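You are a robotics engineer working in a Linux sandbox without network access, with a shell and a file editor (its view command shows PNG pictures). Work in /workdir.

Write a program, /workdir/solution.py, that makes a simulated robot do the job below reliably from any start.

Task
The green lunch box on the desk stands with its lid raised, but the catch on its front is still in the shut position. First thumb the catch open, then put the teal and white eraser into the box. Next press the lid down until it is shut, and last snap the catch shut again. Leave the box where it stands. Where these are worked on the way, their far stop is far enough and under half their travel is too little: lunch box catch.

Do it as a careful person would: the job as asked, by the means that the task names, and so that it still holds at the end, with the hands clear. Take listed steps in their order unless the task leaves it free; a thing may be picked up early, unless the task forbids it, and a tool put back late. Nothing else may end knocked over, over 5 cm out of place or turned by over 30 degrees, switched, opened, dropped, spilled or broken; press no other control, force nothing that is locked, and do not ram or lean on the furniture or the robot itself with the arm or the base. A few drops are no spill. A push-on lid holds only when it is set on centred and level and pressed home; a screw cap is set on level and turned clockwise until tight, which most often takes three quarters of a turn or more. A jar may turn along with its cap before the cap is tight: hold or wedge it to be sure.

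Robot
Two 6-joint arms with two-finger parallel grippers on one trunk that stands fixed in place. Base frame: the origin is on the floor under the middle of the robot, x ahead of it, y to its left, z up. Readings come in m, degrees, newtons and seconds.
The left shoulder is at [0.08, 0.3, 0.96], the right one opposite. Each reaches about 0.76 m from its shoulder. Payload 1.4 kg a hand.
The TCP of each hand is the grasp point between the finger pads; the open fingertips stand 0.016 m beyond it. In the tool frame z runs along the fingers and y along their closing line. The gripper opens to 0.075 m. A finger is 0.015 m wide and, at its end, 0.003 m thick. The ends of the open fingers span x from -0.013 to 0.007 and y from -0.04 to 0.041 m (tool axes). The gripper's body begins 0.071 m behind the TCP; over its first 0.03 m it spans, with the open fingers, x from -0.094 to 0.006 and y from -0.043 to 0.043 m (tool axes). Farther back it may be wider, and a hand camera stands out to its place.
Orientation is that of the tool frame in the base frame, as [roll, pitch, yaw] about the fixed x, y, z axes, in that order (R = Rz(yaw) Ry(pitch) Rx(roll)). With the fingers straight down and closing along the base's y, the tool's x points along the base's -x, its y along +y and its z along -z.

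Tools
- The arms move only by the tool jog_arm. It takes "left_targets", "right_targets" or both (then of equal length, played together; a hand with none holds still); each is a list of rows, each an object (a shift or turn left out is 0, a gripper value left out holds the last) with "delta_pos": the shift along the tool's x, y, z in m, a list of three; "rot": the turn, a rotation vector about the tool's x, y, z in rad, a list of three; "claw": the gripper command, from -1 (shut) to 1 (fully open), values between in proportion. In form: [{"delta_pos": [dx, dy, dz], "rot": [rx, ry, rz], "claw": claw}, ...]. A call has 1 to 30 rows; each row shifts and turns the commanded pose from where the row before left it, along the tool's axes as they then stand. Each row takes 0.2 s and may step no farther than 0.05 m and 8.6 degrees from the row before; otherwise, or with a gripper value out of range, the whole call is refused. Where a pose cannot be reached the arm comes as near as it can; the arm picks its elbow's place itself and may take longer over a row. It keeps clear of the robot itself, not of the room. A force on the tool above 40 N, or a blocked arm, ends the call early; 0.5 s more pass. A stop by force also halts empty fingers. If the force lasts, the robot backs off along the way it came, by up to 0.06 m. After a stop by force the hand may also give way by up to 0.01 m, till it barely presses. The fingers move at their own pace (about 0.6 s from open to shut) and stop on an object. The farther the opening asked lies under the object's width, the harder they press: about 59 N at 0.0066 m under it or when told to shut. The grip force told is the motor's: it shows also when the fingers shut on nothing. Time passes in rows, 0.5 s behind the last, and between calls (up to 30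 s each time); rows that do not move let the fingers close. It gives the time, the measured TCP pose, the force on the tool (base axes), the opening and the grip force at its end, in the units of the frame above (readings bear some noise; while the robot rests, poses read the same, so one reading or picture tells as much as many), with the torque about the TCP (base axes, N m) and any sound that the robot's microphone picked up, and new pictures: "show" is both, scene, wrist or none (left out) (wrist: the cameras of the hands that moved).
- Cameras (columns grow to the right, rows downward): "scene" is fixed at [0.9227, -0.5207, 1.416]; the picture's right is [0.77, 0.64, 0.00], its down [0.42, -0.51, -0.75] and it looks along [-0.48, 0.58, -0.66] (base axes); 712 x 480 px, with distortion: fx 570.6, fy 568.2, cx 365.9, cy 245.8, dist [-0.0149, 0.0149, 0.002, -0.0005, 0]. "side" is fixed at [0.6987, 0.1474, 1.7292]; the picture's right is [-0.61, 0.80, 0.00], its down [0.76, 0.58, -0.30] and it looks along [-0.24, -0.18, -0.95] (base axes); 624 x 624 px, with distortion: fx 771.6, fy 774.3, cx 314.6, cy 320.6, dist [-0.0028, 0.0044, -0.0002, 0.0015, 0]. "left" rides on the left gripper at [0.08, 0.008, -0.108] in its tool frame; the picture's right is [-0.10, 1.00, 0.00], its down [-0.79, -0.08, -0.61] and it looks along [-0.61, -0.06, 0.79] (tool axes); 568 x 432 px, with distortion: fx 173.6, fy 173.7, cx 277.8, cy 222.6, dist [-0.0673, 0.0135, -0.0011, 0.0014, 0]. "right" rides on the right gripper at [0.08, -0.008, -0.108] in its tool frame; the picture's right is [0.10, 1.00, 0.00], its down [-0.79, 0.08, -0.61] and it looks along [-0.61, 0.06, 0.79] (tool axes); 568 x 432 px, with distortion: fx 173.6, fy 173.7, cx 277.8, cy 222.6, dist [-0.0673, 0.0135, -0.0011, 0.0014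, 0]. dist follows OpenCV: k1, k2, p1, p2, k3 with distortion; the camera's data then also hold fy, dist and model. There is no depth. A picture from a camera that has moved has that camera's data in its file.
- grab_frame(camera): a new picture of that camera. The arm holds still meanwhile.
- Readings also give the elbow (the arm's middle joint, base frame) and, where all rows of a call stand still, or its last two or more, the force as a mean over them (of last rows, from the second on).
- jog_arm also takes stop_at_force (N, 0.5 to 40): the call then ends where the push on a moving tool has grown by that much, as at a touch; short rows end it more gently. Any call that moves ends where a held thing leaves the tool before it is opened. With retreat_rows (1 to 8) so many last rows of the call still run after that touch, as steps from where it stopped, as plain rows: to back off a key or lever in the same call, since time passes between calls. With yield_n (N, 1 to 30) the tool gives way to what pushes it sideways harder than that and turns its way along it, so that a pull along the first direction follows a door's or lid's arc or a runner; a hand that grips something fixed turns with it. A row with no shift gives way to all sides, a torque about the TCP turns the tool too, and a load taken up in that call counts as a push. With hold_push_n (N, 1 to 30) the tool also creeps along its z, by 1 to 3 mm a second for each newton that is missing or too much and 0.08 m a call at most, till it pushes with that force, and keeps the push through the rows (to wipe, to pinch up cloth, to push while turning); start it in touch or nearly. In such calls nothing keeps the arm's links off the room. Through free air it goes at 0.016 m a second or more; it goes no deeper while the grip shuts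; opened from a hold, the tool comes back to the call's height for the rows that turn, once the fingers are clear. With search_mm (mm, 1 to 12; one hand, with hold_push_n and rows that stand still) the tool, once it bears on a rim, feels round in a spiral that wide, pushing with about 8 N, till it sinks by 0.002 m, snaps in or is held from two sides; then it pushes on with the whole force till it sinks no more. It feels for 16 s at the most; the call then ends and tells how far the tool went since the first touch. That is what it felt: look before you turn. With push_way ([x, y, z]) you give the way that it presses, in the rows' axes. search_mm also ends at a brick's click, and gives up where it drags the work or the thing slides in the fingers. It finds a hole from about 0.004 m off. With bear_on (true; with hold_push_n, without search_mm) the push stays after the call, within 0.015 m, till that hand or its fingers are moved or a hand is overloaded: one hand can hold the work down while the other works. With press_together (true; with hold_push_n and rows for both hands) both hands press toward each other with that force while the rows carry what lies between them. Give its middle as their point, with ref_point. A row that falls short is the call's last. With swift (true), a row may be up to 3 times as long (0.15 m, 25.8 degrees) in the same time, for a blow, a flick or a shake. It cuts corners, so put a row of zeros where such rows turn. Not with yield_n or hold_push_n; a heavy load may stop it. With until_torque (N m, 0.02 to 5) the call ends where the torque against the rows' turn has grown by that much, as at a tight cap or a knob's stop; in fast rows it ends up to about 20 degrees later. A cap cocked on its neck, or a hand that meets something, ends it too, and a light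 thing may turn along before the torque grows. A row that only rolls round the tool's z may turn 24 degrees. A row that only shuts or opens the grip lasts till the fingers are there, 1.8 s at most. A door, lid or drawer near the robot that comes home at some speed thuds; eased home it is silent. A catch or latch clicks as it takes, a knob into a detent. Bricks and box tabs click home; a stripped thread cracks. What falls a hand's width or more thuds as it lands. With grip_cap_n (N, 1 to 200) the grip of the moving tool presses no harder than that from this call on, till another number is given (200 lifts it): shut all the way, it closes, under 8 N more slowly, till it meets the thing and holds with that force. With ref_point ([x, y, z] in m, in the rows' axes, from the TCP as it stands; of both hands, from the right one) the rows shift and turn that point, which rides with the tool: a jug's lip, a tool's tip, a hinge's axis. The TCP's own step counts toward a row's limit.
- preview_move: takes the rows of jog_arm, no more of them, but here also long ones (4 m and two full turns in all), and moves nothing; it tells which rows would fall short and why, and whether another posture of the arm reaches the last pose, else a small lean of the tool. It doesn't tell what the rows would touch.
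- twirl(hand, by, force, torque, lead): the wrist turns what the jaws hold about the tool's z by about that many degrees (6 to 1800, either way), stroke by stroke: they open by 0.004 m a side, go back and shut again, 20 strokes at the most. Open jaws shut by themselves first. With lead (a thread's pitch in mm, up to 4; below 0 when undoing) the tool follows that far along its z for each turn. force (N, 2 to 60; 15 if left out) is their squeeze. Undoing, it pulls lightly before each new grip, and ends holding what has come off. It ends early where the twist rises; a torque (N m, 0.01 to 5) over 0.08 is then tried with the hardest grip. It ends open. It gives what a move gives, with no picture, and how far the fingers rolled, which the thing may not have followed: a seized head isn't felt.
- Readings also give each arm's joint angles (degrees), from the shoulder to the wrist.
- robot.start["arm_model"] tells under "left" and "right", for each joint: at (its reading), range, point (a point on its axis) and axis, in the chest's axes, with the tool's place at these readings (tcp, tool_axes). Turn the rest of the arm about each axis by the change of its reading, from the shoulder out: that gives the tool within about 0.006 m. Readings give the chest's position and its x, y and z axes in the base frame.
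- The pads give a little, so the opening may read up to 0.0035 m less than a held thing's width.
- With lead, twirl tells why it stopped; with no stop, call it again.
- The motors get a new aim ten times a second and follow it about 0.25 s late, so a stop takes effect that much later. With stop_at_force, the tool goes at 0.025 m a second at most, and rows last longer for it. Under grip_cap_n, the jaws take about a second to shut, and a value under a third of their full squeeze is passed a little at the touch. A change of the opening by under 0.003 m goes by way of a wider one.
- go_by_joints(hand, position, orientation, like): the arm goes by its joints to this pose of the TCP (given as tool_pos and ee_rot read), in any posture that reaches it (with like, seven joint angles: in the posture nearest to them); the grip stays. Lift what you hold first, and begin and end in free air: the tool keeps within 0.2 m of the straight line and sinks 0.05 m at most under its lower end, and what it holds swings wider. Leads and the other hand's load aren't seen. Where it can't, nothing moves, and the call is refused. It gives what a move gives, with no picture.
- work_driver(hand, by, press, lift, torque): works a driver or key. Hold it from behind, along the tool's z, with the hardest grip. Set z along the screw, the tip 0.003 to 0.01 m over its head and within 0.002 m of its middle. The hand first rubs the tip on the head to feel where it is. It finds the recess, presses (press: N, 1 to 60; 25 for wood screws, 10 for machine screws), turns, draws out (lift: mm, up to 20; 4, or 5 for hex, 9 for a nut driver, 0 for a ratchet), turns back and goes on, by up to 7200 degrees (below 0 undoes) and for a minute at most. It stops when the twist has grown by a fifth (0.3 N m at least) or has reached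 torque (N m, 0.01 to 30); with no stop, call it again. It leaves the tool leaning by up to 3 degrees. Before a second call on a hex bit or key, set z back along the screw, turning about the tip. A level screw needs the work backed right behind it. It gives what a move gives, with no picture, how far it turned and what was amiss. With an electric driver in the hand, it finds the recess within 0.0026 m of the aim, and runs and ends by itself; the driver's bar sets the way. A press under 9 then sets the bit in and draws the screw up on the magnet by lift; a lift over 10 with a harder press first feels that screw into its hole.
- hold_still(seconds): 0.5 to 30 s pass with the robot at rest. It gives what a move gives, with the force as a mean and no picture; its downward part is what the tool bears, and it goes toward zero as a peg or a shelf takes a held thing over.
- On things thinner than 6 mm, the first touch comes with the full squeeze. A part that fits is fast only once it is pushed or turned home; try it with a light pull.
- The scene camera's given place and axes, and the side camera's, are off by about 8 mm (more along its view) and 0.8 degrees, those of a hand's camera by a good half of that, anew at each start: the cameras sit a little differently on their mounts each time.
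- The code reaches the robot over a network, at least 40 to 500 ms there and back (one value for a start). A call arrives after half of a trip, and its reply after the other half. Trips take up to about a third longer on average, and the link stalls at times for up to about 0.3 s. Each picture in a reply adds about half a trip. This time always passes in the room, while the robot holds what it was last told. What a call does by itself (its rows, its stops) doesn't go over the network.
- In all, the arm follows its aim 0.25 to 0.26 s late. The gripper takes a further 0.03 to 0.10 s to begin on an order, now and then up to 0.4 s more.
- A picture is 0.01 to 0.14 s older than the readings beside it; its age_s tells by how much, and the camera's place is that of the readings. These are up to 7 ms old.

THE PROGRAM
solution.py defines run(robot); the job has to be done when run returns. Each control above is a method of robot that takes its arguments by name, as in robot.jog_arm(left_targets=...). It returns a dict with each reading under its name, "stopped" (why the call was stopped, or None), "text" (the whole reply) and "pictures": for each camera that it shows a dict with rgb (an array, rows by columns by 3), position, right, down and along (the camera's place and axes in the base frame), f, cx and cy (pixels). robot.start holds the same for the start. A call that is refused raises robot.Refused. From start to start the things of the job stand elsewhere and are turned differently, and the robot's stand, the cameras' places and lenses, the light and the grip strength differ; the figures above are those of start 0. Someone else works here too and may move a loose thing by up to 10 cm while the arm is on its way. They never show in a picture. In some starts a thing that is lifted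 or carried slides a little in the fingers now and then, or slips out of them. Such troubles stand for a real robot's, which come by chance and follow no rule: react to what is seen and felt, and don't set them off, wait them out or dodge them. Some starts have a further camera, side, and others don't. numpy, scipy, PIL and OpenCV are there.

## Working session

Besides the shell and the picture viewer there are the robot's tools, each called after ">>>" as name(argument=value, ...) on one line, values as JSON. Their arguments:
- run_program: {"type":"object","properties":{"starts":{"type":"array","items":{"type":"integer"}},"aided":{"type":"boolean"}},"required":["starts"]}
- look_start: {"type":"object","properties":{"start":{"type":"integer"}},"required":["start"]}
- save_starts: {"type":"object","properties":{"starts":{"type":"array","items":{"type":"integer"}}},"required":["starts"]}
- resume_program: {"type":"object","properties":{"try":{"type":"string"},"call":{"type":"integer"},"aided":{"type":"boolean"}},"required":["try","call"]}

Start 0 reads:
time: 0.0
left_tool_pos: [0.3963, 0.2975, 0.8848]
left_ee_rot: [-179.7, -0.2, 179.5]
left_wrist_force: [0.2, 0.4, 0.5]
left_ft_torque: [0.0, -0.02, -0.01]
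left_opening: 0.075
left_finger_force: 0.0
left_joint angles: [0.3, 26.8, 0.0, 93.2, 60.2, 89.7, -0.2]
left_elbow: [0.1975, 0.2995, 1.1954]
right_tool_pos: [0.3978, -0.303, 0.8844]
right_ee_rot: [-179.6, 0.2, 179.9]
right_wrist_force: [0.3, -0.3, 0.0]
right_ft_torque: [0.01, -0.01, -0.02]
right_opening: 0.0751
right_finger_force: 0.1
right_joint angles: [-0.3, 26.8, 0.0, 93.3, 59.7, 90.4, -0.2]
right_elbow: [0.1996, -0.3026, 1.1954]
chest position: [0.0, -0.0001, 0.9599]
chest axes: [[1.0, 0.0, 0.0], [0.0, 1.0, 0.0], [0.0, 0.0, 1.0]]
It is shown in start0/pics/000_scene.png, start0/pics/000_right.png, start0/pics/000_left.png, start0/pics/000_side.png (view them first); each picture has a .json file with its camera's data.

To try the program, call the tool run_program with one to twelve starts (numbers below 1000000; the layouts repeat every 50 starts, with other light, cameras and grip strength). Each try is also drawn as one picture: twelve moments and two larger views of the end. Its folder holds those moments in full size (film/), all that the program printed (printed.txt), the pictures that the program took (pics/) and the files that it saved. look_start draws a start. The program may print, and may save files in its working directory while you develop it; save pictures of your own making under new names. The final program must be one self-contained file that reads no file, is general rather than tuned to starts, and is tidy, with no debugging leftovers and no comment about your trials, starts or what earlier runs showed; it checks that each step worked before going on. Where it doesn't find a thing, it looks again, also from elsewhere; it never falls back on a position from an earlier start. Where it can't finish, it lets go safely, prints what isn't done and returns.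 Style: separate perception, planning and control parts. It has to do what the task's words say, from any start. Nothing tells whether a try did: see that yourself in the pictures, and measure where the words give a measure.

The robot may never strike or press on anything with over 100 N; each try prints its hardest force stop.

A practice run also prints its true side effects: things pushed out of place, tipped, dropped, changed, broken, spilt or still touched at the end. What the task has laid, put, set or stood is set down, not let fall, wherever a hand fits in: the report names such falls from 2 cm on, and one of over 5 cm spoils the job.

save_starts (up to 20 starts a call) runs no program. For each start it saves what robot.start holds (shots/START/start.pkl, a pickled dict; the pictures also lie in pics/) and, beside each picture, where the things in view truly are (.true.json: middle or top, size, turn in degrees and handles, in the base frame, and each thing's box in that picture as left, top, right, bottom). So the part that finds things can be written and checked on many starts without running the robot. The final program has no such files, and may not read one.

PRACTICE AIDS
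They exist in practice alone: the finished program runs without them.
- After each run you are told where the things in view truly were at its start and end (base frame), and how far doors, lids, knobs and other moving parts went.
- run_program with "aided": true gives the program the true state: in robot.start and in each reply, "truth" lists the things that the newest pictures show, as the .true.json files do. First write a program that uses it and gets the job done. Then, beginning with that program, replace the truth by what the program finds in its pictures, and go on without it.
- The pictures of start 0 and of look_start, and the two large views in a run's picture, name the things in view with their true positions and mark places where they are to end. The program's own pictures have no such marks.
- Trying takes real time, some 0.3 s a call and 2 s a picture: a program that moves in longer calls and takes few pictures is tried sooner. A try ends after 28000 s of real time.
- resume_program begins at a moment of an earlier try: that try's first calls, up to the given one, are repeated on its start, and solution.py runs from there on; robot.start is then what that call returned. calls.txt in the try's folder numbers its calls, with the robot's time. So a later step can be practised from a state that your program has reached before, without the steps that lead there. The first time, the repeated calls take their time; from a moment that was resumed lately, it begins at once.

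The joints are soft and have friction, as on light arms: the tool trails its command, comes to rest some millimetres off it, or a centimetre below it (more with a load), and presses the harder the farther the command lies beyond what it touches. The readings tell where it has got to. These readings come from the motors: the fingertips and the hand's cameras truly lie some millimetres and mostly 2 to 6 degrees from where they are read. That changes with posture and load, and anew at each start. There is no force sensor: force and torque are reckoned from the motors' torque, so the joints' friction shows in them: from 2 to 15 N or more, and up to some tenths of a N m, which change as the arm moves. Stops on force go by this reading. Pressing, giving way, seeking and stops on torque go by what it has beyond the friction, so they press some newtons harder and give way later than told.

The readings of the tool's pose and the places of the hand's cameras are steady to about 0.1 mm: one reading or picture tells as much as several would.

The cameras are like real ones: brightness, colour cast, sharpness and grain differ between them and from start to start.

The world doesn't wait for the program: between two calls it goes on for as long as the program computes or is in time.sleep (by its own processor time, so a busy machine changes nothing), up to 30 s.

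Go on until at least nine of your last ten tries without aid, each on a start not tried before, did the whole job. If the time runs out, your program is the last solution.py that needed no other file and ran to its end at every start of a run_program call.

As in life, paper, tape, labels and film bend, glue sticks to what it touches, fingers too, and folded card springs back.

```bash
cd /workdir; ls -laR . | head -50; cat start0/pics/*.json; nproc; free -g; python3 -V; pip list 2>/dev/null
```

```text
.:
total 16
drwxr-xr-x  4 agent agent 4096 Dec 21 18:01 .
drwxr-xr-x 22 root  root  4096 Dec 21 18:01 ..
drwxr-xr-x  2 agent agent 4096 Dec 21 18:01 pics
drwxr-xr-x  3 agent agent 4096 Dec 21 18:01 start0

./pics:
total 8
drwxr-xr-x 2 agent agent 4096 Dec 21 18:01 .
drwxr-xr-x 4 agent agent 4096 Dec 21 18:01 ..

./start0:
total 12
drwxr-xr-x 3 agent agent 4096 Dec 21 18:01 .
drwxr-xr-x 4 agent agent 4096 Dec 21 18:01 ..
drwxr-xr-x 2 agent agent 4096 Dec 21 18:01 pics

./start0/pics:
total 1572
drwxr-xr-x 2 agent agent   4096 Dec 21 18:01 .
drwxr-xr-x 3 agent agent   4096 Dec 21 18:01 ..
-rw-r--r-- 1 agent agent    278 Jan  1  1970 000_left.json
-rw-r--r-- 1 agent agent 312758 Jan  1  1970 000_left.png
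-rw-r--r-- 1 agent agent    278 Jan  1  1970 000_right.json
-rw-r--r-- 1 agent agent 329186 Jan  1  1970 000_right.png
-rw-r--r-- 1 agent agent    274 Jan  1  1970 000_scene.json
-rw-r--r-- 1 agent agent 459770 Jan  1  1970 000_scene.png
-rw-r--r-- 1 agent agent    276 Jan  1  1970 000_side.json
-rw-r--r-- 1 agent agent 474980 Jan  1  1970 000_side.png
{"position": [0.318, 0.3066, 0.9934], "right": [0.1079, 0.9941, -0.0069], "down": [0.7886, -0.0814, 0.6095], "along": [0.6053, -0.0713, -0.7928], "f": 173.6, "cx": 277.8, "cy": 222.6, "fy": 173.7, "dist": [-0.0673, 0.0135, -0.0011, 0.0014, 0], "model": "radial", "age_s": 0.039}{"position": [0.3164, -0.3107, 0.9911], "right": [-0.0951, 0.9954, -0.008], "down": [0.7848, 0.0799, 0.6146], "along": [0.6125, 0.0521, -0.7887], "f": 173.6, "cx": 277.8, "cy": 222.6, "fy": 173.7, "dist": [-0.0673, 0.0135, -0.0011, 0.0014, 0], "model": "radial", "age_s": 0.043}{"position": [0.9227, -0.5207, 1.416], "right": [0.7708, 0.6371, 0.0], "down": [0.418, -0.5057, -0.7547], "along": [-0.4808, 0.5817, -0.6561], "f": 570.6, "cx": 365.9, "cy": 245.8, "fy": 568.2, "dist": [-0.0149, 0.0149, 0.002, -0.0005, 0], "model": "radial", "age_s": 0.026}{"position": [0.6987, 0.1474, 1.7292], "right": [-0.6058, 0.7956, 0.0], "down": [0.7579, 0.577, -0.3043], "along": [-0.2421, -0.1843, -0.9526], "f": 771.6, "cx": 314.6, "cy": 320.6, "fy": 774.3, "dist": [-0.0028, 0.0044, -0.0002, 0.0015, 0], "model": "radial", "age_s": 0.038}2
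               total        used        free      shared  buff/cache   available
Mem:               3           0           3           0           0           3
Swap:              0           0           0
Python 3.13.15
```

View /workdir/start0/pics/000_scene.png

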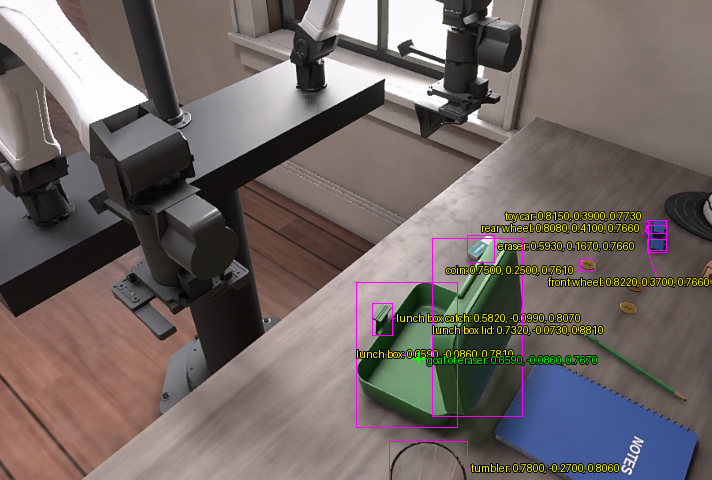

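View /workdir/start0/pics/000_side.png

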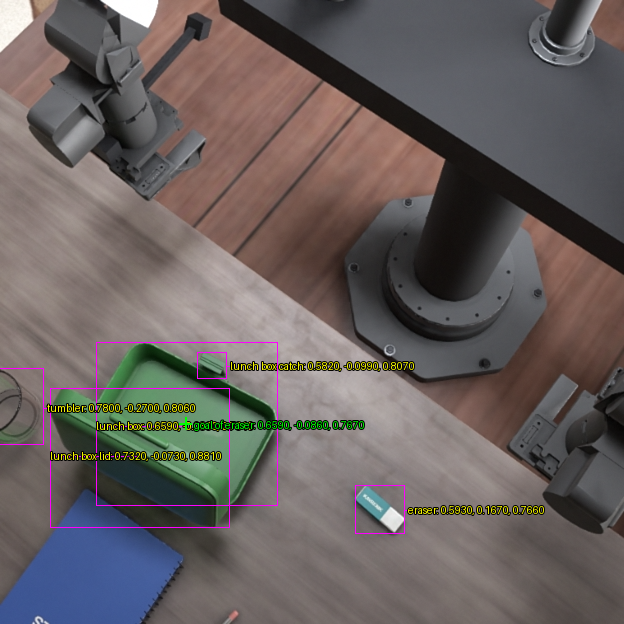

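View /workdir/start0/pics/000_left.png

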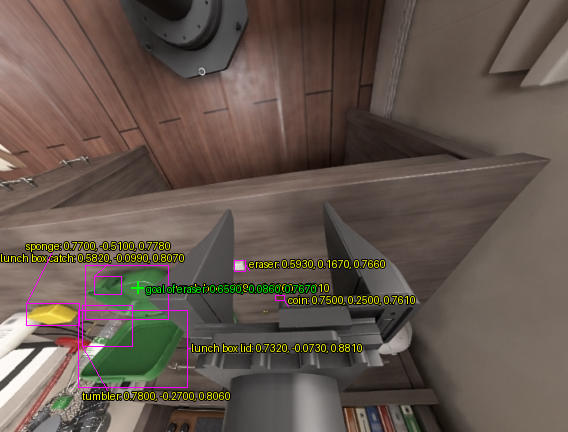

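View /workdir/start0/pics/000_right.png

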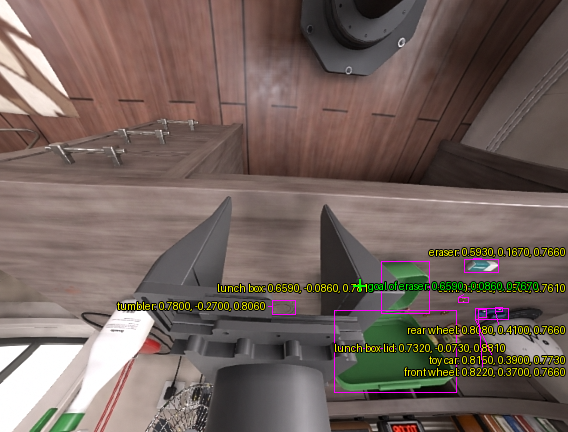

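>>> save_starts(starts=[0,1,2,3,4,5,6,7,8,9,10,11,12,13,14,15,16,17,18,19])

```text
shots/0: start.pkl, pics/000_scene.true.json, pics/000_right.true.json, pics/000_left.true.json, pics/000_side.true.json
shots/1: start.pkl, pics/000_scene.true.json, pics/000_right.true.json, pics/000_left.true.json, pics/000_side.true.json
shots/2: start.pkl, pics/000_scene.true.json, pics/000_right.true.json, pics/000_left.true.json, pics/000_side.true.json
shots/3: start.pkl, pics/000_scene.true.json, pics/000_right.true.json, pics/000_left.true.json, pics/000_side.true.json
shots/4: start.pkl, pics/000_scene.true.json, pics/000_right.true.json, pics/000_left.true.json, pics/000_side.true.json
shots/5: start.pkl, pics/000_scene.true.json, pics/000_right.true.json, pics/000_left.true.json, pics/000_side.true.json
shots/6: start.pkl, pics/000_scene.true.json, pics/000_right.true.json, pics/000_left.true.json, pics/000_side.true.json
shots/7: start.pkl, pics/000_scene.true.json, pics/000_right.true.json, pics/000_left.true.json, pics/000_side.true.json
shots/8: start.pkl, pics/000_scene.true.json, pics/000_right.true.json, pics/000_left.true.json, pics/000_side.true.json
shots/9: start.pkl, pics/000_scene.true.json, pics/000_right.true.json, pics/000_left.true.json, pics/000_side.true.json
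shots/10: start.pkl, pics/000_scene.true.json, pics/000_right.true.json, pics/000_left.true.json, pics/000_side.true.json
shots/11: start.pkl, pics/000_scene.true.json, pics/000_right.true.json, pics/000_left.true.json, pics/000_side.true.json
shots/12: start.pkl, pics/000_scene.true.json, pics/000_right.true.json, pics/000_left.true.json, pics/000_side.true.json
shots/13: start.pkl, pics/000_scene.true.json, pics/000_right.true.json, pics/000_left.true.json, pics/000_side.true.json
shots/14: start.pkl, pics/000_scene.true.json, pics/000_right.true.json, pics/000_left.true.json, pics/000_side.true.json
shots/15: start.pkl, pics/000_scene.true.json, pics/000_right.true.json, pics/000_left.true.json, pics/000_side.true.json
shots/16: start.pkl, pics/000_scene.true.json, pics/000_right.true.json, pics/000_left.true.json, pics/000_side.true.json
shots/17: start.pkl, pics/000_scene.true.json, pics/000_right.true.json, pics/000_left.true.json, pics/000_side.true.json
shots/18: start.pkl, pics/000_scene.true.json, pics/000_right.true.json, pics/000_left.true.json, pics/000_side.true.json
shots/19: start.pkl, pics/000_scene.true.json, pics/000_right.true.json, pics/000_left.true.json, pics/000_side.true.json
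```

```bash
cd /workdir; ls shots/0 shots/0/pics; cat shots/0/pics/000_scene.true.json; echo; cat shots/0/pics/000_side.true.json; python3 -c "
import pickle,pprint
s=pickle.load(open('shots/0/start.pkl','rb'))
for k,v in s.items():
    if k=='pictures':
        for c,p in v.items(): print(c,{a:(b if a!='rgb' else b.shape) for a,b in p.items()})
    else: print(k); pprint.pprint(v,width=200)
import numpy,scipy,cv2,PIL;print(numpy.__version__,scipy.__version__,cv2.__version__)
"; python3 -c "import matplotlib"
```

```text
shots/0:
pics
start.pkl

shots/0/pics:
000_left.json
000_left.png
000_left.true.json
000_right.json
000_right.png
000_right.true.json
000_scene.json
000_scene.png
000_scene.true.json
000_side.json
000_side.png
000_side.true.json
{"time_s": 0.0, "things": [{"name": "lunch box catch", "centre": [0.582, -0.099, 0.807], "handles": [[0.576, -0.1, 0.817]], "moves": "turns", "axis": [0.17, -0.99, 0.0], "pivot": [0.588, -0.098, 0.79], "now": 0.0, "shut_open": [0.0, 80.0], "box": [372, 303, 392, 335]}, {"name": "eraser", "centre": [0.593, 0.167, 0.766], "size": [0.062, 0.022, 0.012], "yaw": 87.0, "tilt": 0, "foot_top_z": [0.76, 0.772], "box": [467, 235, 494, 262]}, {"name": "lunch box", "centre": [0.659, -0.086, 0.781], "size": [0.21, 0.138, 0.043], "yaw": -80.0, "tilt": 0, "foot_top_z": [0.76, 0.803], "box": [356, 282, 457, 427]}, {"name": "lunch box lid", "centre": [0.732, -0.073, 0.881], "handles": [[0.698, -0.079, 0.944]], "moves": "turns", "axis": [-0.17, 0.99, 0.0], "pivot": [0.729, -0.074, 0.804], "now": 75.0, "shut_open": [0.0, 105.0], "box": [432, 238, 522, 416]}, {"name": "coin", "centre": [0.75, 0.25, 0.761], "size": [0.024, 0.024, 0.002], "yaw": -90.0, "tilt": 0, "foot_top_z": [0.76, 0.762], "box": [580, 259, 595, 270]}, {"name": "tumbler", "centre":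 [0.78, -0.27, 0.806], "size": [0.08, 0.078, 0.092], "yaw": -90.0, "tilt": 0, "foot_top_z": [0.76, 0.852], "box": [389, 441, 467, 496]}, {"name": "sponge", "centre": [0.77, -0.51, 0.778], "corners": [[0.81, -0.558, 0.775], [0.795, -0.453, 0.78], [0.73, -0.462, 0.78], [0.745, -0.567, 0.78]], "top_z": 0.795}, {"name": "rear wheel", "centre": [0.808, 0.41, 0.766], "moves": "turns", "axis": [0.94, 0.34, 0.0], "pivot": [0.808, 0.41, 0.766], "now": 0.0, "shut_open": [0.0, 360.0], "box": [646, 225, 666, 233]}, {"name": "toy car", "centre": [0.815, 0.39, 0.773], "size": [0.072, 0.028, 0.018], "yaw": -70.0, "tilt": 0, "foot_top_z": [0.764, 0.782], "box": [648, 220, 666, 252]}, {"name": "front wheel", "centre": [0.822, 0.37, 0.766], "moves": "turns", "axis": [0.94, 0.34, 0.0], "pivot": [0.822, 0.37, 0.766], "now": 0.0, "shut_open": [0.0, 360.0], "box": [647, 239, 666, 250]}]}
{"time_s": 0.0, "things": [{"name": "lunch box catch", "centre": [0.582, -0.099, 0.807], "handles": [[0.576, -0.1, 0.817]], "moves": "turns", "axis": [0.17, -0.99, 0.0], "pivot": [0.588, -0.098, 0.79], "now": 0.0, "shut_open": [0.0, 80.0], "box": [197, 352, 226, 378]}, {"name": "eraser", "centre": [0.593, 0.167, 0.766], "size": [0.062, 0.022, 0.012], "yaw": 87.0, "tilt": 0, "foot_top_z": [0.76, 0.772], "box": [355, 485, 404, 533]}, {"name": "lunch box", "centre": [0.659, -0.086, 0.781], "size": [0.21, 0.138, 0.043], "yaw": -80.0, "tilt": 0, "foot_top_z": [0.76, 0.803], "box": [96, 342, 277, 505]}, {"name": "lunch box lid", "centre": [0.732, -0.073, 0.881], "handles": [[0.698, -0.079, 0.944]], "moves": "turns", "axis": [-0.17, 0.99, 0.0], "pivot": [0.729, -0.074, 0.804], "now": 75.0, "shut_open": [0.0, 105.0], "box": [50, 388, 229, 527]}, {"name": "coin", "centre": [0.75, 0.25, 0.761], "size": [0.024, 0.024, 0.002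], "yaw": -90.0, "tilt": 0, "foot_top_z": [0.76, 0.762]}, {"name": "tumbler", "centre": [0.78, -0.27, 0.806], "size": [0.08, 0.078, 0.092], "yaw": -90.0, "tilt": 0, "foot_top_z": [0.76, 0.852], "box": [-7, 368, 43, 444]}, {"name": "sponge", "centre": [0.77, -0.51, 0.778], "corners": [[0.81, -0.558, 0.775], [0.795, -0.453, 0.78], [0.73, -0.462, 0.78], [0.745, -0.567, 0.78]], "top_z": 0.795}, {"name": "rear wheel", "centre": [0.808, 0.41, 0.766], "moves": "turns", "axis": [0.94, 0.34, 0.0], "pivot": [0.808, 0.41, 0.766], "now": 0.0, "shut_open": [0.0, 360.0]}, {"name": "toy car", "centre": [0.815, 0.39, 0.773], "size": [0.072, 0.028, 0.018], "yaw": -70.0, "tilt": 0, "foot_top_z": [0.764, 0.782]}, {"name": "front wheel", "centre": [0.822, 0.37, 0.766], "moves": "turns", "axis": [0.94, 0.34, 0.0], "pivot": [0.822, 0.37, 0.766], "now": 0.0, "shut_open": [0.0, 360.0]}]}stopped
None
text
('time: 0.0\n'
 'left_tool_pos: [0.3963, 0.2975, 0.8848]\n'
 'left_ee_rot: [-179.7, -0.2, 179.5]\n'
 'left_wrist_force: [0.2, 0.4, 0.5]\n'
 'left_ft_torque: [0.0, -0.02, -0.01]\n'
 'left_opening: 0.075\n'
 'left_finger_force: 0.0\n'
 'left_joint angles: [0.3, 26.8, 0.0, 93.2, 60.2, 89.7, -0.2]\n'
 'left_elbow: [0.1975, 0.2995, 1.1954]\n'
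 'right_tool_pos: [0.3978, -0.303, 0.8844]\n'
 'right_ee_rot: [-179.6, 0.2, 179.9]\n'
 'right_wrist_force: [0.3, -0.3, 0.0]\n'
 'right_ft_torque: [0.01, -0.01, -0.02]\n'
 'right_opening: 0.0751\n'
 'right_finger_force: 0.1\n'
 'right_joint angles: [-0.3, 26.8, 0.0, 93.3, 59.7, 90.4, -0.2]\n'
 'right_elbow: [0.1996, -0.3026, 1.1954]\n'
 'chest position: [0.0, -0.0001, 0.9599]\n'
 'chest axes: [[1.0, 0.0, 0.0], [0.0, 1.0, 0.0], [0.0, 0.0, 1.0]]')
time
0.0
left_tool_pos
[0.3963, 0.2975, 0.8848]
left_ee_rot
[-179.7, -0.2, 179.5]
left_wrist_force
[0.2, 0.4, 0.5]
left_ft_torque
[0.0, -0.02, -0.01]
left_opening
0.075
left_finger_force
0.0
left_joint angles
[0.3, 26.8, 0.0, 93.2, 60.2, 89.7, -0.2]
left_elbow
[0.1975, 0.2995, 1.1954]
right_tool_pos
[0.3978, -0.303, 0.8844]
right_ee_rot
[-179.6, 0.2, 179.9]
right_wrist_force
[0.3, -0.3, 0.0]
right_ft_torque
[0.01, -0.01, -0.02]
right_opening
0.0751
right_finger_force
0.1
right_joint angles
[-0.3, 26.8, 0.0, 93.3, 59.7, 90.4, -0.2]
right_elbow
[0.1996, -0.3026, 1.1954]
chest position
[0.0, -0.0001, 0.9599]
chest axes
[[1.0, 0.0, 0.0], [0.0, 1.0, 0.0], [0.0, 0.0, 1.0]]
scene {'position': array([ 0.9227, -0.5207,  1.416 ]), 'right': array([0.7708, 0.6371, 0.    ]), 'down': array([ 0.418 , -0.5057, -0.7547]), 'along': array([-0.4808,  0.5817, -0.6561]), 'f': 570.6, 'cx': 365.9, 'cy': 245.8, 'fy': 568.2, 'dist': array([-0.0149,  0.0149,  0.002 , -0.0005,  0.    ]), 'model': 'radial', 'age_s': 0.026, 'rgb': (480, 712, 3)}
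right {'position': array([ 0.3164, -0.3107,  0.9911]), 'right': array([-0.0951,  0.9954, -0.008 ]), 'down': array([0.7848, 0.0799, 0.6146]), 'along': array([ 0.6125,  0.0521, -0.7887]), 'f': 173.6, 'cx': 277.8, 'cy': 222.6, 'fy': 173.7, 'dist': array([-0.0673,  0.0135, -0.0011,  0.0014,  0.    ]), 'model': 'radial', 'age_s': 0.043, 'rgb': (432, 568, 3)}
left {'position': array([0.318 , 0.3066, 0.9934]), 'right': array([ 0.1079,  0.9941, -0.0069]), 'down': array([ 0.7886, -0.0814,  0.6095]), 'along': array([ 0.6053, -0.0713, -0.7928]), 'f': 173.6, 'cx': 277.8, 'cy': 222.6, 'fy': 173.7, 'dist': array([-0.0673,  0.0135, -0.0011,  0.0014,  0.    ]), 'model': 'radial', 'age_s': 0.039, 'rgb': (432, 568, 3)}
side {'position': array([0.6987, 0.1474, 1.7292]), 'right': array([-0.6058,  0.7956,  0.    ]), 'down': array([ 0.7579,  0.577 , -0.3043]), 'along': array([-0.2421, -0.1843, -0.9526]), 'f': 771.6, 'cx': 314.6, 'cy': 320.6, 'fy': 774.3, 'dist': array([-0.0028,  0.0044, -0.0002,  0.0015,  0.    ]), 'model': 'radial', 'age_s': 0.038, 'rgb': (624, 624, 3)}
arm_model
{'left': {'at': [0.29, 26.82, 0.0, 93.21, 60.19, 89.68, -0.22],
          'axis': [[0.0, 0.0, -1.0], [0.0051, 1.0, 0.0], [0.0, 0.0, 0.0], [0.0051, 1.0, 0.0], [0.0051, 1.0, 0.0], [1.0, -0.0051, -0.0039], [0.0039, 0.0055, 1.0]],
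          'point': [[0.06, 0.3, -0.0409], [0.08, 0.2999, 0.0], [0.08, 0.2999, 0.0], [0.1991, 0.2993, 0.2356], [0.4412, 0.298, 0.1649], [0.4805, 0.2978, 0.0908], [0.4408, 0.2979, 0.0556]],
          'range': [[-148.0, 173.0], [-88.0, 118.0], [0.0, 0.0], [2.0, 175.0], [-88.0, 88.0], [2.0, 178.0], [-118.0, 118.0]],
          'slides': [False, False, False, False, False, False, False],
          'tcp': [0.3963, 0.2975, -0.0752],
          'tool_axes': [[-1.0, 0.009, 0.0039], [0.009, 0.9999, -0.0056], [-0.0039, -0.0055, -1.0]]},
 'right': {'at': [-0.31, 26.76, 0.0, 93.28, 59.72, 90.38, -0.24],
           'axis': [[0.0, 0.0, 1.0], [0.0053, 1.0, 0.0], [0.0, 0.0, 0.0], [0.0053, 1.0, 0.0], [0.0053, 1.0, 0.0], [-1.0, 0.0053, -0.0041], [0.0041, -0.0067, -1.0]],
           'point': [[0.06, -0.3, -0.0409], [0.08, -0.3001, 0.0], [0.08, -0.3001, 0.0], [0.1989, -0.3007, 0.2357], [0.441, -0.302, 0.165], [0.4808, -0.3022, 0.0912], [0.4414, -0.3023, 0.0557]],
           'range': [[-148.0, 173.0], [-88.0, 118.0], [0.0, 0.0], [2.0, 175.0], [-88.0, 88.0], [2.0, 178.0], [-118.0, 118.0]],
           'slides': [False, False, False, False, False, False, False],
           'tcp': [0.398, -0.3031, -0.0755],
           'tool_axes': [[-1.0, 0.0011, -0.0041], [0.0011, 1.0, -0.0066], [0.0041, -0.0067, -1.0]]}}
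2.3.5 1.16.1 4.12.0Traceback (most recent call last):
  File "<string>", line 1, in <module>
    import matplotlib
ModuleNotFoundError: No module named 'matplotlib'
```

>>> save_starts(starts=[20,21,22,23,24,25,26,27,28,29,30,31,32,33,34])

```text
shots/20: start.pkl, pics/000_scene.true.json, pics/000_right.true.json, pics/000_left.true.json, pics/000_side.true.json
shots/21: start.pkl, pics/000_scene.true.json, pics/000_right.true.json, pics/000_left.true.json, pics/000_side.true.json
shots/22: start.pkl, pics/000_scene.true.json, pics/000_right.true.json, pics/000_left.true.json, pics/000_side.true.json
shots/23: start.pkl, pics/000_scene.true.json, pics/000_right.true.json, pics/000_left.true.json, pics/000_side.true.json
shots/24: start.pkl, pics/000_scene.true.json, pics/000_right.true.json, pics/000_left.true.json, pics/000_side.true.json
shots/25: start.pkl, pics/000_scene.true.json, pics/000_right.true.json, pics/000_left.true.json, pics/000_side.true.json
shots/26: start.pkl, pics/000_scene.true.json, pics/000_right.true.json, pics/000_left.true.json, pics/000_side.true.json
shots/27: start.pkl, pics/000_scene.true.json, pics/000_right.true.json, pics/000_left.true.json, pics/000_side.true.json
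shots/28: start.pkl, pics/000_scene.true.json, pics/000_right.true.json, pics/000_left.true.json, pics/000_side.true.json
shots/29: start.pkl, pics/000_scene.true.json, pics/000_right.true.json, pics/000_left.true.json, pics/000_side.true.json
shots/30: start.pkl, pics/000_scene.true.json, pics/000_right.true.json, pics/000_left.true.json, pics/000_side.true.json
shots/31: start.pkl, pics/000_scene.true.json, pics/000_right.true.json, pics/000_left.true.json, pics/000_side.true.json
shots/32: start.pkl, pics/000_scene.true.json, pics/000_right.true.json, pics/000_left.true.json, pics/000_side.true.json
shots/33: start.pkl, pics/000_scene.true.json, pics/000_right.true.json, pics/000_left.true.json, pics/000_side.true.json
shots/34: start.pkl, pics/000_scene.true.json, pics/000_right.true.json, pics/000_left.true.json, pics/000_side.true.json
```

```bash
cd /workdir; mkdir -p dev; cat > dev/summ.py <<'E'
import json,glob,os,pickle
for s in sorted(int(x) for x in os.listdir('shots')):
    T={}
    for f in glob.glob(f'shots/{s}/pics/*.true.json'):
        for t in json.load(open(f))['things']: T[t['name']]=t
    st=pickle.load(open(f'shots/{s}/start.pkl','rb'))
    b=T.get('lunch box');l=T.get('lunch box lid');c=T.get('lunch box catch');e=T.get('eraser')
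    print(s,'side' in st['pictures'],'box',b['centre'],b['size'],b['yaw'],b['foot_top_z'],'lid',l['now'],l['shut_open'],'c',c['pivot'],c['now'],c['shut_open'],'er',e['centre'],e['size'],e['yaw'],e['tilt'], st['chest position'], st['left_tool_pos'])
    print('     ',[ (k,v['centre'][:2]) for k,v in T.items() if 'lunch' not in k and k!='eraser' and 'wheel' not in k])
E
python3 dev/summ.py
```

```text
0 True box [0.659, -0.086, 0.781] [0.21, 0.138, 0.043] -80.0 [0.76, 0.803] lid 75.0 [0.0, 105.0] c [0.588, -0.098, 0.79] 0.0 [0.0, 80.0] er [0.593, 0.167, 0.766] [0.062, 0.022, 0.012] 87.0 0 [0.0, -0.0001, 0.9599] [0.3963, 0.2975, 0.8848]
      [('coin', [0.75, 0.25]), ('tumbler', [0.78, -0.27]), ('sponge', [0.77, -0.51]), ('toy car', [0.815, 0.39])]
1 True box [0.519, -0.05, 0.781] [0.21, 0.138, 0.043] -90.0 [0.76, 0.803] lid 75.0 [0.0, 105.0] c [0.447, -0.05, 0.79] 0.0 [0.0, 80.0] er [0.429, 0.154, 0.766] [0.062, 0.022, 0.012] -130.0 0 [-0.0, 0.0001, 0.9601] [0.3972, 0.2979, 0.8855]
      [('coin', [0.79, 0.245]), ('toy car', [0.669, 0.44]), ('tumbler', [0.73, -0.22]), ('sponge', [0.72, -0.46]), ('pencil', [0.729, 0.14]), ('letter block', [0.779, 0.4]), ('water bottle', [0.83, -0.32]), ('lid', [0.83, -0.32])]
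2 True box [0.463, -0.062, 0.781] [0.21, 0.138, 0.043] -75.0 [0.76, 0.803] lid 75.0 [0.0, 105.0] c [0.393, -0.08, 0.79] 0.0 [0.0, 80.0] er [0.426, 0.156, 0.766] [0.062, 0.022, 0.012] -120.0 0 [0.0, 0.0, 0.96] [0.3987, 0.2991, 0.886]
      [('coin', [0.79, 0.245]), ('toy car', [0.674, 0.44]), ('tumbler', [0.73, -0.22]), ('sponge', [0.72, -0.46]), ('pencil', [0.734, 0.14]), ('letter block', [0.784, 0.4]), ('water bottle', [0.83, -0.32]), ('lid', [0.83, -0.32])]
3 True box [0.609, -0.1, 0.781] [0.21, 0.138, 0.043] -90.0 [0.76, 0.803] lid 75.0 [0.0, 105.0] c [0.537, -0.1, 0.79] 0.0 [0.0, 80.0] er [0.655, 0.1, 0.766] [0.062, 0.022, 0.012] 101.0 0 [-0.0, -0.0002, 0.9602] [0.3994, 0.3011, 0.8856]
      [('coin', [0.79, 0.195]), ('tumbler', [0.73, -0.27]), ('toy car', [0.759, 0.39]), ('sponge', [0.72, -0.51]), ('water bottle', [0.83, -0.37]), ('lid', [0.83, -0.37])]
4 True box [0.501, -0.087, 0.781] [0.21, 0.138, 0.043] -94.0 [0.76, 0.803] lid 75.0 [0.0, 105.0] c [0.429, -0.082, 0.79] 0.0 [0.0, 80.0] er [0.651, 0.166, 0.766] [0.062, 0.022, 0.012] 155.0 0 [-0.0002, -0.0003, 0.96] [0.3982, 0.2976, 0.8858]
      [('coin', [0.79, 0.195]), ('tumbler', [0.73, -0.27]), ('toy car', [0.722, 0.39]), ('sponge', [0.72, -0.51]), ('water bottle', [0.83, -0.37]), ('lid', [0.83, -0.37]), ('pencil', [0.782, 0.09])]
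5 True box [0.57, -0.05, 0.781] [0.21, 0.138, 0.043] -90.0 [0.76, 0.803] lid 75.0 [0.0, 105.0] c [0.498, -0.05, 0.79] 0.0 [0.0, 80.0] er [0.462, 0.175, 0.766] [0.062, 0.022, 0.012] 57.0 0 [0.0, -0.0, 0.96] [0.3965, 0.2994, 0.8856]
      [('coin', [0.79, 0.245]), ('tumbler', [0.73, -0.22]), ('toy car', [0.72, 0.44]), ('sponge', [0.72, -0.46]), ('pencil', [0.78, 0.14]), ('water bottle', [0.83, -0.32]), ('lid', [0.83, -0.32])]
6 True box [0.577, -0.094, 0.781] [0.21, 0.138, 0.043] -79.0 [0.76, 0.803] lid 75.0 [0.0, 105.0] c [0.506, -0.108, 0.79] 0.0 [0.0, 80.0] er [0.563, 0.16, 0.766] [0.062, 0.022, 0.012] 140.0 0 [-0.0001, 0.0, 0.9602] [0.3997, 0.2993, 0.8854]
      [('coin', [0.83, 0.3]), ('toy car', [0.75, 0.39]), ('tumbler', [0.78, -0.22]), ('sponge', [0.77, -0.46])]
7 True box [0.539, -0.05, 0.781] [0.21, 0.138, 0.043] -90.0 [0.76, 0.803] lid 75.0 [0.0, 105.0] c [0.467, -0.05, 0.79] 0.0 [0.0, 80.0] er [0.42, 0.077, 0.766] [0.062, 0.022, 0.012] 145.0 0 [0.0, 0.0, 0.9602] [0.3977, 0.2969, 0.8849]
      [('coin', [0.74, 0.245]), ('tumbler', [0.68, -0.22]), ('sponge', [0.67, -0.46]), ('toy car', [0.689, 0.44]), ('water bottle', [0.78, -0.32]), ('lid', [0.78, -0.32]), ('pencil', [0.749, 0.14]), ('letter block', [0.799, 0.4])]
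8 True box [0.515, -0.15, 0.781] [0.21, 0.138, 0.043] -90.0 [0.76, 0.803] lid 75.0 [0.0, 105.0] c [0.443, -0.15, 0.79] 0.0 [0.0, 80.0] er [0.541, 0.159, 0.766] [0.062, 0.022, 0.012] 41.0 0 [0.0, -0.0, 0.96] [0.3932, 0.3004, 0.8896]
      [('toy car', [0.665, 0.34]), ('tumbler', [0.73, -0.32]), ('coin', [0.79, 0.145]), ('letter block', [0.775, 0.3]), ('notebook', [0.74, -0.1]), ('baseball cap', [0.756, 0.487]), ('sponge', [0.72, -0.56]), ('pencil', [0.725, 0.04])]
9 True box [0.543, -0.124, 0.781] [0.21, 0.138, 0.043] -90.0 [0.76, 0.803] lid 75.0 [0.0, 105.0] c [0.471, -0.124, 0.79] 0.0 [0.0, 80.0] er [0.533, 0.185, 0.766] [0.062, 0.022, 0.012] -154.0 0 [-0.0001, -0.0001, 0.9602] [0.3969, 0.3002, 0.8853]
      [('coin', [0.79, 0.195]), ('tumbler', [0.73, -0.27]), ('toy car', [0.757, 0.39]), ('sponge', [0.72, -0.51]), ('water bottle', [0.83, -0.37]), ('lid', [0.83, -0.37])]
10 True box [0.6, -0.179, 0.781] [0.21, 0.138, 0.043] -90.0 [0.76, 0.803] lid 75.0 [0.0, 105.0] c [0.528, -0.179, 0.79] 0.0 [0.0, 80.0] er [0.49, -0.01, 0.766] [0.062, 0.022, 0.012] -97.0 0 [-0.0001, 0.0001, 0.96] [0.3971, 0.2994, 0.8858]
      [('toy car', [0.75, 0.311]), ('coin', [0.75, 0.2]), ('tumbler', [0.78, -0.32])]
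11 True box [0.571, -0.215, 0.781] [0.21, 0.138, 0.043] -90.0 [0.76, 0.803] lid 75.0 [0.0, 105.0] c [0.499, -0.216, 0.79] 0.0 [0.0, 80.0] er [0.567, 0.143, 0.766] [0.062, 0.022, 0.012] -171.0 0 [-0.0, 0.0, 0.9599] [0.3963, 0.3006, 0.8861]
      [('toy car', [0.75, 0.297]), ('coin', [0.75, 0.2]), ('tumbler', [0.78, -0.32])]
12 True box [0.611, -0.09, 0.781] [0.21, 0.138, 0.043] -81.0 [0.76, 0.803] lid 75.0 [0.0, 105.0] c [0.54, -0.101, 0.79] 0.0 [0.0, 80.0] er [0.568, 0.209, 0.766] [0.062, 0.022, 0.012] 65.0 0 [-0.0, 0.0, 0.9601] [0.3966, 0.2984, 0.8852]
      [('coin', [0.75, 0.25]), ('tumbler', [0.78, -0.27]), ('toy car', [0.798, 0.39]), ('sponge', [0.77, -0.51])]
13 True box [0.517, -0.155, 0.781] [0.21, 0.138, 0.043] -83.0 [0.76, 0.803] lid 75.0 [0.0, 105.0] c [0.445, -0.163, 0.79] 0.0 [0.0, 80.0] er [0.532, 0.151, 0.766] [0.062, 0.022, 0.012] -129.0 0 [0.0, -0.0, 0.96] [0.3969, 0.2975, 0.8849]
      [('toy car', [0.662, 0.44]), ('coin', [0.79, 0.245]), ('tumbler', [0.73, -0.22]), ('pencil', [0.722, 0.14]), ('sponge', [0.72, -0.46]), ('letter block', [0.772, 0.4]), ('water bottle', [0.83, -0.32]), ('lid', [0.83, -0.32])]
14 True box [0.504, -0.084, 0.781] [0.21, 0.138, 0.043] -78.0 [0.76, 0.803] lid 75.0 [0.0, 105.0] c [0.434, -0.099, 0.79] 0.0 [0.0, 80.0] er [0.588, 0.122, 0.766] [0.062, 0.022, 0.012] 113.0 0 [0.0, 0.0001, 0.96] [0.397, 0.3029, 0.8849]
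      [('toy car', [0.66, 0.39]), ('coin', [0.79, 0.195]), ('tumbler', [0.73, -0.27]), ('letter block', [0.77, 0.35]), ('sponge', [0.72, -0.51]), ('pencil', [0.72, 0.09]), ('notebook', [0.735, -0.05]), ('water bottle', [0.83, -0.37])]
15 True box [0.526, -0.14, 0.781] [0.21, 0.138, 0.043] -87.0 [0.76, 0.803] lid 75.0 [0.0, 105.0] c [0.454, -0.144, 0.79] 0.0 [0.0, 80.0] er [0.658, 0.154, 0.766] [0.062, 0.022, 0.012] -133.0 0 [-0.0001, 0.0001, 0.9598] [0.3941, 0.2999, 0.8899]
      [('toy car', [0.691, 0.39]), ('coin', [0.75, 0.25]), ('tumbler', [0.78, -0.27]), ('letter block', [0.801, 0.35]), ('pencil', [0.751, 0.09]), ('sponge', [0.77, -0.51])]
16 True box [0.542, -0.12, 0.781] [0.21, 0.138, 0.043] -102.0 [0.76, 0.803] lid 75.0 [0.0, 105.0] c [0.472, -0.105, 0.79] 0.0 [0.0, 80.0] er [0.668, 0.051, 0.766] [0.062, 0.022, 0.012] 57.0 0 [0.0002, 0.0001, 0.96] [0.3973, 0.3034, 0.8854]
      [('toy car', [0.75, 0.349]), ('coin', [0.75, 0.25]), ('tumbler', [0.78, -0.27])]
17 True box [0.533, -0.203, 0.781] [0.21, 0.138, 0.043] -100.0 [0.76, 0.803] lid 75.0 [0.0, 105.0] c [0.462, -0.191, 0.79] 0.0 [0.0, 80.0] er [0.577, 0.029, 0.766] [0.062, 0.022, 0.012] -115.0 0 [-0.0, -0.0, 0.96] [0.3977, 0.3022, 0.8904]
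      [('coin', [0.79, 0.145]), ('tumbler', [0.73, -0.32]), ('toy car', [0.746, 0.34]), ('sponge', [0.72, -0.56]), ('water bottle', [0.83, -0.42])]
18 True box [0.564, -0.043, 0.781] [0.21, 0.138, 0.043] -92.0 [0.76, 0.803] lid 75.0 [0.0, 105.0] c [0.492, -0.041, 0.79] 0.0 [0.0, 80.0] er [0.633, 0.186, 0.766] [0.062, 0.022, 0.012] -77.0 0 [-0.0, 0.0001, 0.9599] [0.3964, 0.3021, 0.8868]
      [('coin', [0.79, 0.245]), ('tumbler', [0.73, -0.22]), ('sponge', [0.72, -0.46]), ('toy car', [0.767, 0.44]), ('water bottle', [0.83, -0.32]), ('lid', [0.83, -0.32])]
19 True box [0.502, -0.085, 0.781] [0.21, 0.138, 0.043] -79.0 [0.76, 0.803] lid 75.0 [0.0, 105.0] c [0.431, -0.099, 0.79] 0.0 [0.0, 80.0] er [0.454, 0.123, 0.766] [0.062, 0.022, 0.012] -116.0 0 [-0.0, -0.0, 0.9599] [0.3995, 0.3002, 0.8847]
      [('coin', [0.74, 0.195]), ('tumbler', [0.68, -0.27]), ('toy car', [0.688, 0.39]), ('sponge', [0.67, -0.51]), ('water bottle', [0.78, -0.37]), ('letter block', [0.798, 0.35]), ('pencil', [0.748, 0.09]), ('pen pot', [0.82, -0.25])]
20 True box [0.502, -0.166, 0.781] [0.21, 0.138, 0.043] -80.0 [0.76, 0.803] lid 75.0 [0.0, 105.0] c [0.431, -0.178, 0.79] 0.0 [0.0, 80.0] er [0.485, 0.205, 0.766] [0.062, 0.022, 0.012] 157.0 0 [-0.0001, -0.0001, 0.96] [0.3973, 0.3028, 0.8855]
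      [('tumbler', [0.68, -0.32]), ('coin', [0.74, 0.145]), ('toy car', [0.683, 0.34]), ('sponge', [0.67, -0.56]), ('water bottle', [0.78, -0.42]), ('letter block', [0.793, 0.3]), ('lid', [0.78, -0.42]), ('notebook', [0.758, -0.1])]
21 True box [0.579, -0.189, 0.781] [0.21, 0.138, 0.043] -89.0 [0.76, 0.803] lid 75.0 [0.0, 105.0] c [0.507, -0.191, 0.79] 0.0 [0.0, 80.0] er [0.444, 0.042, 0.766] [0.062, 0.022, 0.012] -118.0 0 [0.0001, -0.0, 0.9602] [0.3974, 0.3005, 0.8857]
      [('coin', [0.79, 0.145]), ('tumbler', [0.73, -0.32]), ('toy car', [0.75, 0.34]), ('sponge', [0.72, -0.56])]
22 True box [0.507, -0.091, 0.781] [0.21, 0.138, 0.043] -91.0 [0.76, 0.803] lid 75.0 [0.0, 105.0] c [0.435, -0.09, 0.79] 0.0 [0.0, 80.0] er [0.465, 0.241, 0.766] [0.062, 0.022, 0.012] -163.0 0 [-0.0001, -0.0, 0.96] [0.3981, 0.2997, 0.8853]
      [('toy car', [0.677, 0.39]), ('coin', [0.79, 0.195]), ('tumbler', [0.73, -0.27]), ('sponge', [0.72, -0.51]), ('letter block', [0.787, 0.35]), ('pencil', [0.737, 0.09]), ('water bottle', [0.83, -0.37]), ('lid', [0.83, -0.37])]
23 True box [0.593, -0.056, 0.781] [0.21, 0.138, 0.043] -86.0 [0.76, 0.803] lid 75.0 [0.0, 105.0] c [0.521, -0.062, 0.79] 0.0 [0.0, 80.0] er [0.466, 0.234, 0.766] [0.062, 0.022, 0.012] 146.0 0 [-0.0, 0.0001, 0.96] [0.3972, 0.2998, 0.8861]
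      [('coin', [0.79, 0.245]), ('tumbler', [0.73, -0.22]), ('sponge', [0.72, -0.46]), ('toy car', [0.754, 0.44]), ('water bottle', [0.83, -0.32]), ('lid', [0.83, -0.32])]
24 True box [0.459, -0.146, 0.781] [0.21, 0.138, 0.043] -101.0 [0.76, 0.803] lid 75.0 [0.0, 105.0] c [0.388, -0.132, 0.79] 0.0 [0.0, 80.0] er [0.526, 0.101, 0.766] [0.062, 0.022, 0.012] -46.0 0 [0.0001, 0.0001, 0.96] [0.3995, 0.303, 0.8847]
      [('toy car', [0.657, 0.39]), ('coin', [0.79, 0.195]), ('letter block', [0.767, 0.35]), ('pencil', [0.717, 0.09]), ('tumbler', [0.73, -0.27]), ('baseball cap', [0.749, 0.537])]
25 True box [0.518, -0.205, 0.781] [0.21, 0.138, 0.043] -83.0 [0.76, 0.803] lid 75.0 [0.0, 105.0] c [0.447, -0.214, 0.79] 0.0 [0.0, 80.0] er [0.598, 0.049, 0.766] [0.062, 0.022, 0.012] 152.0 0 [-0.0001, -0.0, 0.96] [0.3929, 0.3025, 0.8902]
      [('toy car', [0.7, 0.311]), ('tumbler', [0.73, -0.32]), ('coin', [0.79, 0.145]), ('notebook', [0.775, -0.129]), ('sponge', [0.72, -0.56]), ('letter block', [0.81, 0.271]), ('baseball cap', [0.791, 0.458])]
26 True box [0.556, -0.214, 0.781] [0.21, 0.138, 0.043] -92.0 [0.76, 0.803] lid 75.0 [0.0, 105.0] c [0.484, -0.211, 0.79] 0.0 [0.0, 80.0] er [0.609, 0.038, 0.766] [0.062, 0.022, 0.012] 37.0 0 [0.0, 0.0, 0.9599] [0.3995, 0.301, 0.8857]
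      [('toy car', [0.7, 0.343]), ('coin', [0.79, 0.195]), ('tumbler', [0.73, -0.27]), ('sponge', [0.72, -0.51]), ('letter block', [0.81, 0.303]), ('water bottle', [0.83, -0.37]), ('notebook', [0.775, -0.097]), ('lid', [0.83, -0.37])]
27 True box [0.566, -0.148, 0.781] [0.21, 0.138, 0.043] -105.0 [0.76, 0.803] lid 75.0 [0.0, 105.0] c [0.496, -0.13, 0.79] 0.0 [0.0, 80.0] er [0.665, 0.042, 0.766] [0.062, 0.022, 0.012] -109.0 0 [0.0001, 0.0, 0.96] [0.3973, 0.2991, 0.8852]
      [('toy car', [0.75, 0.366]), ('coin', [0.75, 0.25]), ('tumbler', [0.78, -0.27]), ('sponge', [0.77, -0.51])]
28 True box [0.45, -0.133, 0.781] [0.21, 0.138, 0.043] -80.0 [0.76, 0.803] lid 75.0 [0.0, 105.0] c [0.379, -0.146, 0.79] 0.0 [0.0, 80.0] er [0.508, 0.116, 0.766] [0.062, 0.022, 0.012] 86.0 0 [0.0, -0.0001, 0.9602] [0.395, 0.3007, 0.8893]
      [('toy car', [0.604, 0.39]), ('coin', [0.74, 0.195]), ('tumbler', [0.68, -0.27]), ('letter block', [0.714, 0.35]), ('pencil', [0.664, 0.09]), ('sponge', [0.67, -0.51]), ('water bottle', [0.78, -0.37]), ('notebook', [0.679, -0.05])]
29 True box [0.614, -0.1, 0.781] [0.21, 0.138, 0.043] -90.0 [0.76, 0.803] lid 75.0 [0.0, 105.0] c [0.542, -0.1, 0.79] 0.0 [0.0, 80.0] er [0.575, 0.134, 0.766] [0.062, 0.022, 0.012] -12.0 0 [0.0, 0.0002, 0.9602] [0.3978, 0.2974, 0.8857]
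      [('coin', [0.79, 0.195]), ('tumbler', [0.73, -0.27]), ('toy car', [0.764, 0.39]), ('sponge', [0.72, -0.51]), ('water bottle', [0.83, -0.37])]
30 True box [0.511, -0.169, 0.781] [0.21, 0.138, 0.043] -101.0 [0.76, 0.803] lid 75.0 [0.0, 105.0] c [0.44, -0.155, 0.79] 0.0 [0.0, 80.0] er [0.502, 0.117, 0.766] [0.062, 0.022, 0.012] -42.0 0 [0.0, -0.0, 0.9599] [0.3938, 0.2993, 0.8903]
      [('coin', [0.79, 0.245]), ('tumbler', [0.73, -0.22]), ('sponge', [0.72, -0.46]), ('toy car', [0.721, 0.44]), ('pencil', [0.781, 0.14]), ('water bottle', [0.83, -0.32]), ('lid', [0.83, -0.32])]
31 True box [0.531, -0.126, 0.781] [0.21, 0.138, 0.043] -94.0 [0.76, 0.803] lid 75.0 [0.0, 105.0] c [0.459, -0.121, 0.79] 0.0 [0.0, 80.0] er [0.515, 0.228, 0.766] [0.062, 0.022, 0.012] -39.0 0 [-0.0001, 0.0001, 0.96] [0.3978, 0.2982, 0.8849]
      [('coin', [0.79, 0.195]), ('tumbler', [0.73, -0.27]), ('toy car', [0.73, 0.39]), ('sponge', [0.72, -0.51]), ('water bottle', [0.83, -0.37]), ('lid', [0.83, -0.37])]
32 True box [0.471, -0.067, 0.781] [0.21, 0.138, 0.043] -99.0 [0.76, 0.803] lid 75.0 [0.0, 105.0] c [0.4, -0.056, 0.79] 0.0 [0.0, 80.0] er [0.451, 0.289, 0.766] [0.062, 0.022, 0.012] 105.0 0 [-0.0001, 0.0001, 0.96] [0.3988, 0.2993, 0.8852]
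      [('coin', [0.74, 0.245]), ('tumbler', [0.68, -0.22]), ('sponge', [0.67, -0.46]), ('toy car', [0.695, 0.44]), ('water bottle', [0.78, -0.32]), ('lid', [0.78, -0.32]), ('pencil', [0.755, 0.14]), ('letter block', [0.805, 0.4])]
33 True box [0.594, -0.1, 0.781] [0.21, 0.138, 0.043] -90.0 [0.76, 0.803] lid 75.0 [0.0, 105.0] c [0.522, -0.1, 0.79] 0.0 [0.0, 80.0] er [0.484, 0.089, 0.766] [0.062, 0.022, 0.012] -174.0 0 [0.0001, -0.0001, 0.9601] [0.3967, 0.2979, 0.8847]
      [('coin', [0.79, 0.195]), ('tumbler', [0.73, -0.27]), ('toy car', [0.744, 0.39]), ('sponge', [0.72, -0.51]), ('water bottle', [0.83, -0.37]), ('lid', [0.83, -0.37])]
34 True box [0.531, -0.113, 0.781] [0.21, 0.138, 0.043] -80.0 [0.76, 0.803] lid 75.0 [0.0, 105.0] c [0.46, -0.126, 0.79] 0.0 [0.0, 80.0] er [0.57, 0.241, 0.766] [0.062, 0.022, 0.012] 100.0 0 [0.0001, 0.0002, 0.96] [0.3973, 0.2993, 0.8861]
      [('coin', [0.75, 0.3]), ('toy car', [0.75, 0.388]), ('tumbler', [0.78, -0.22]), ('sponge', [0.77, -0.46])]
```

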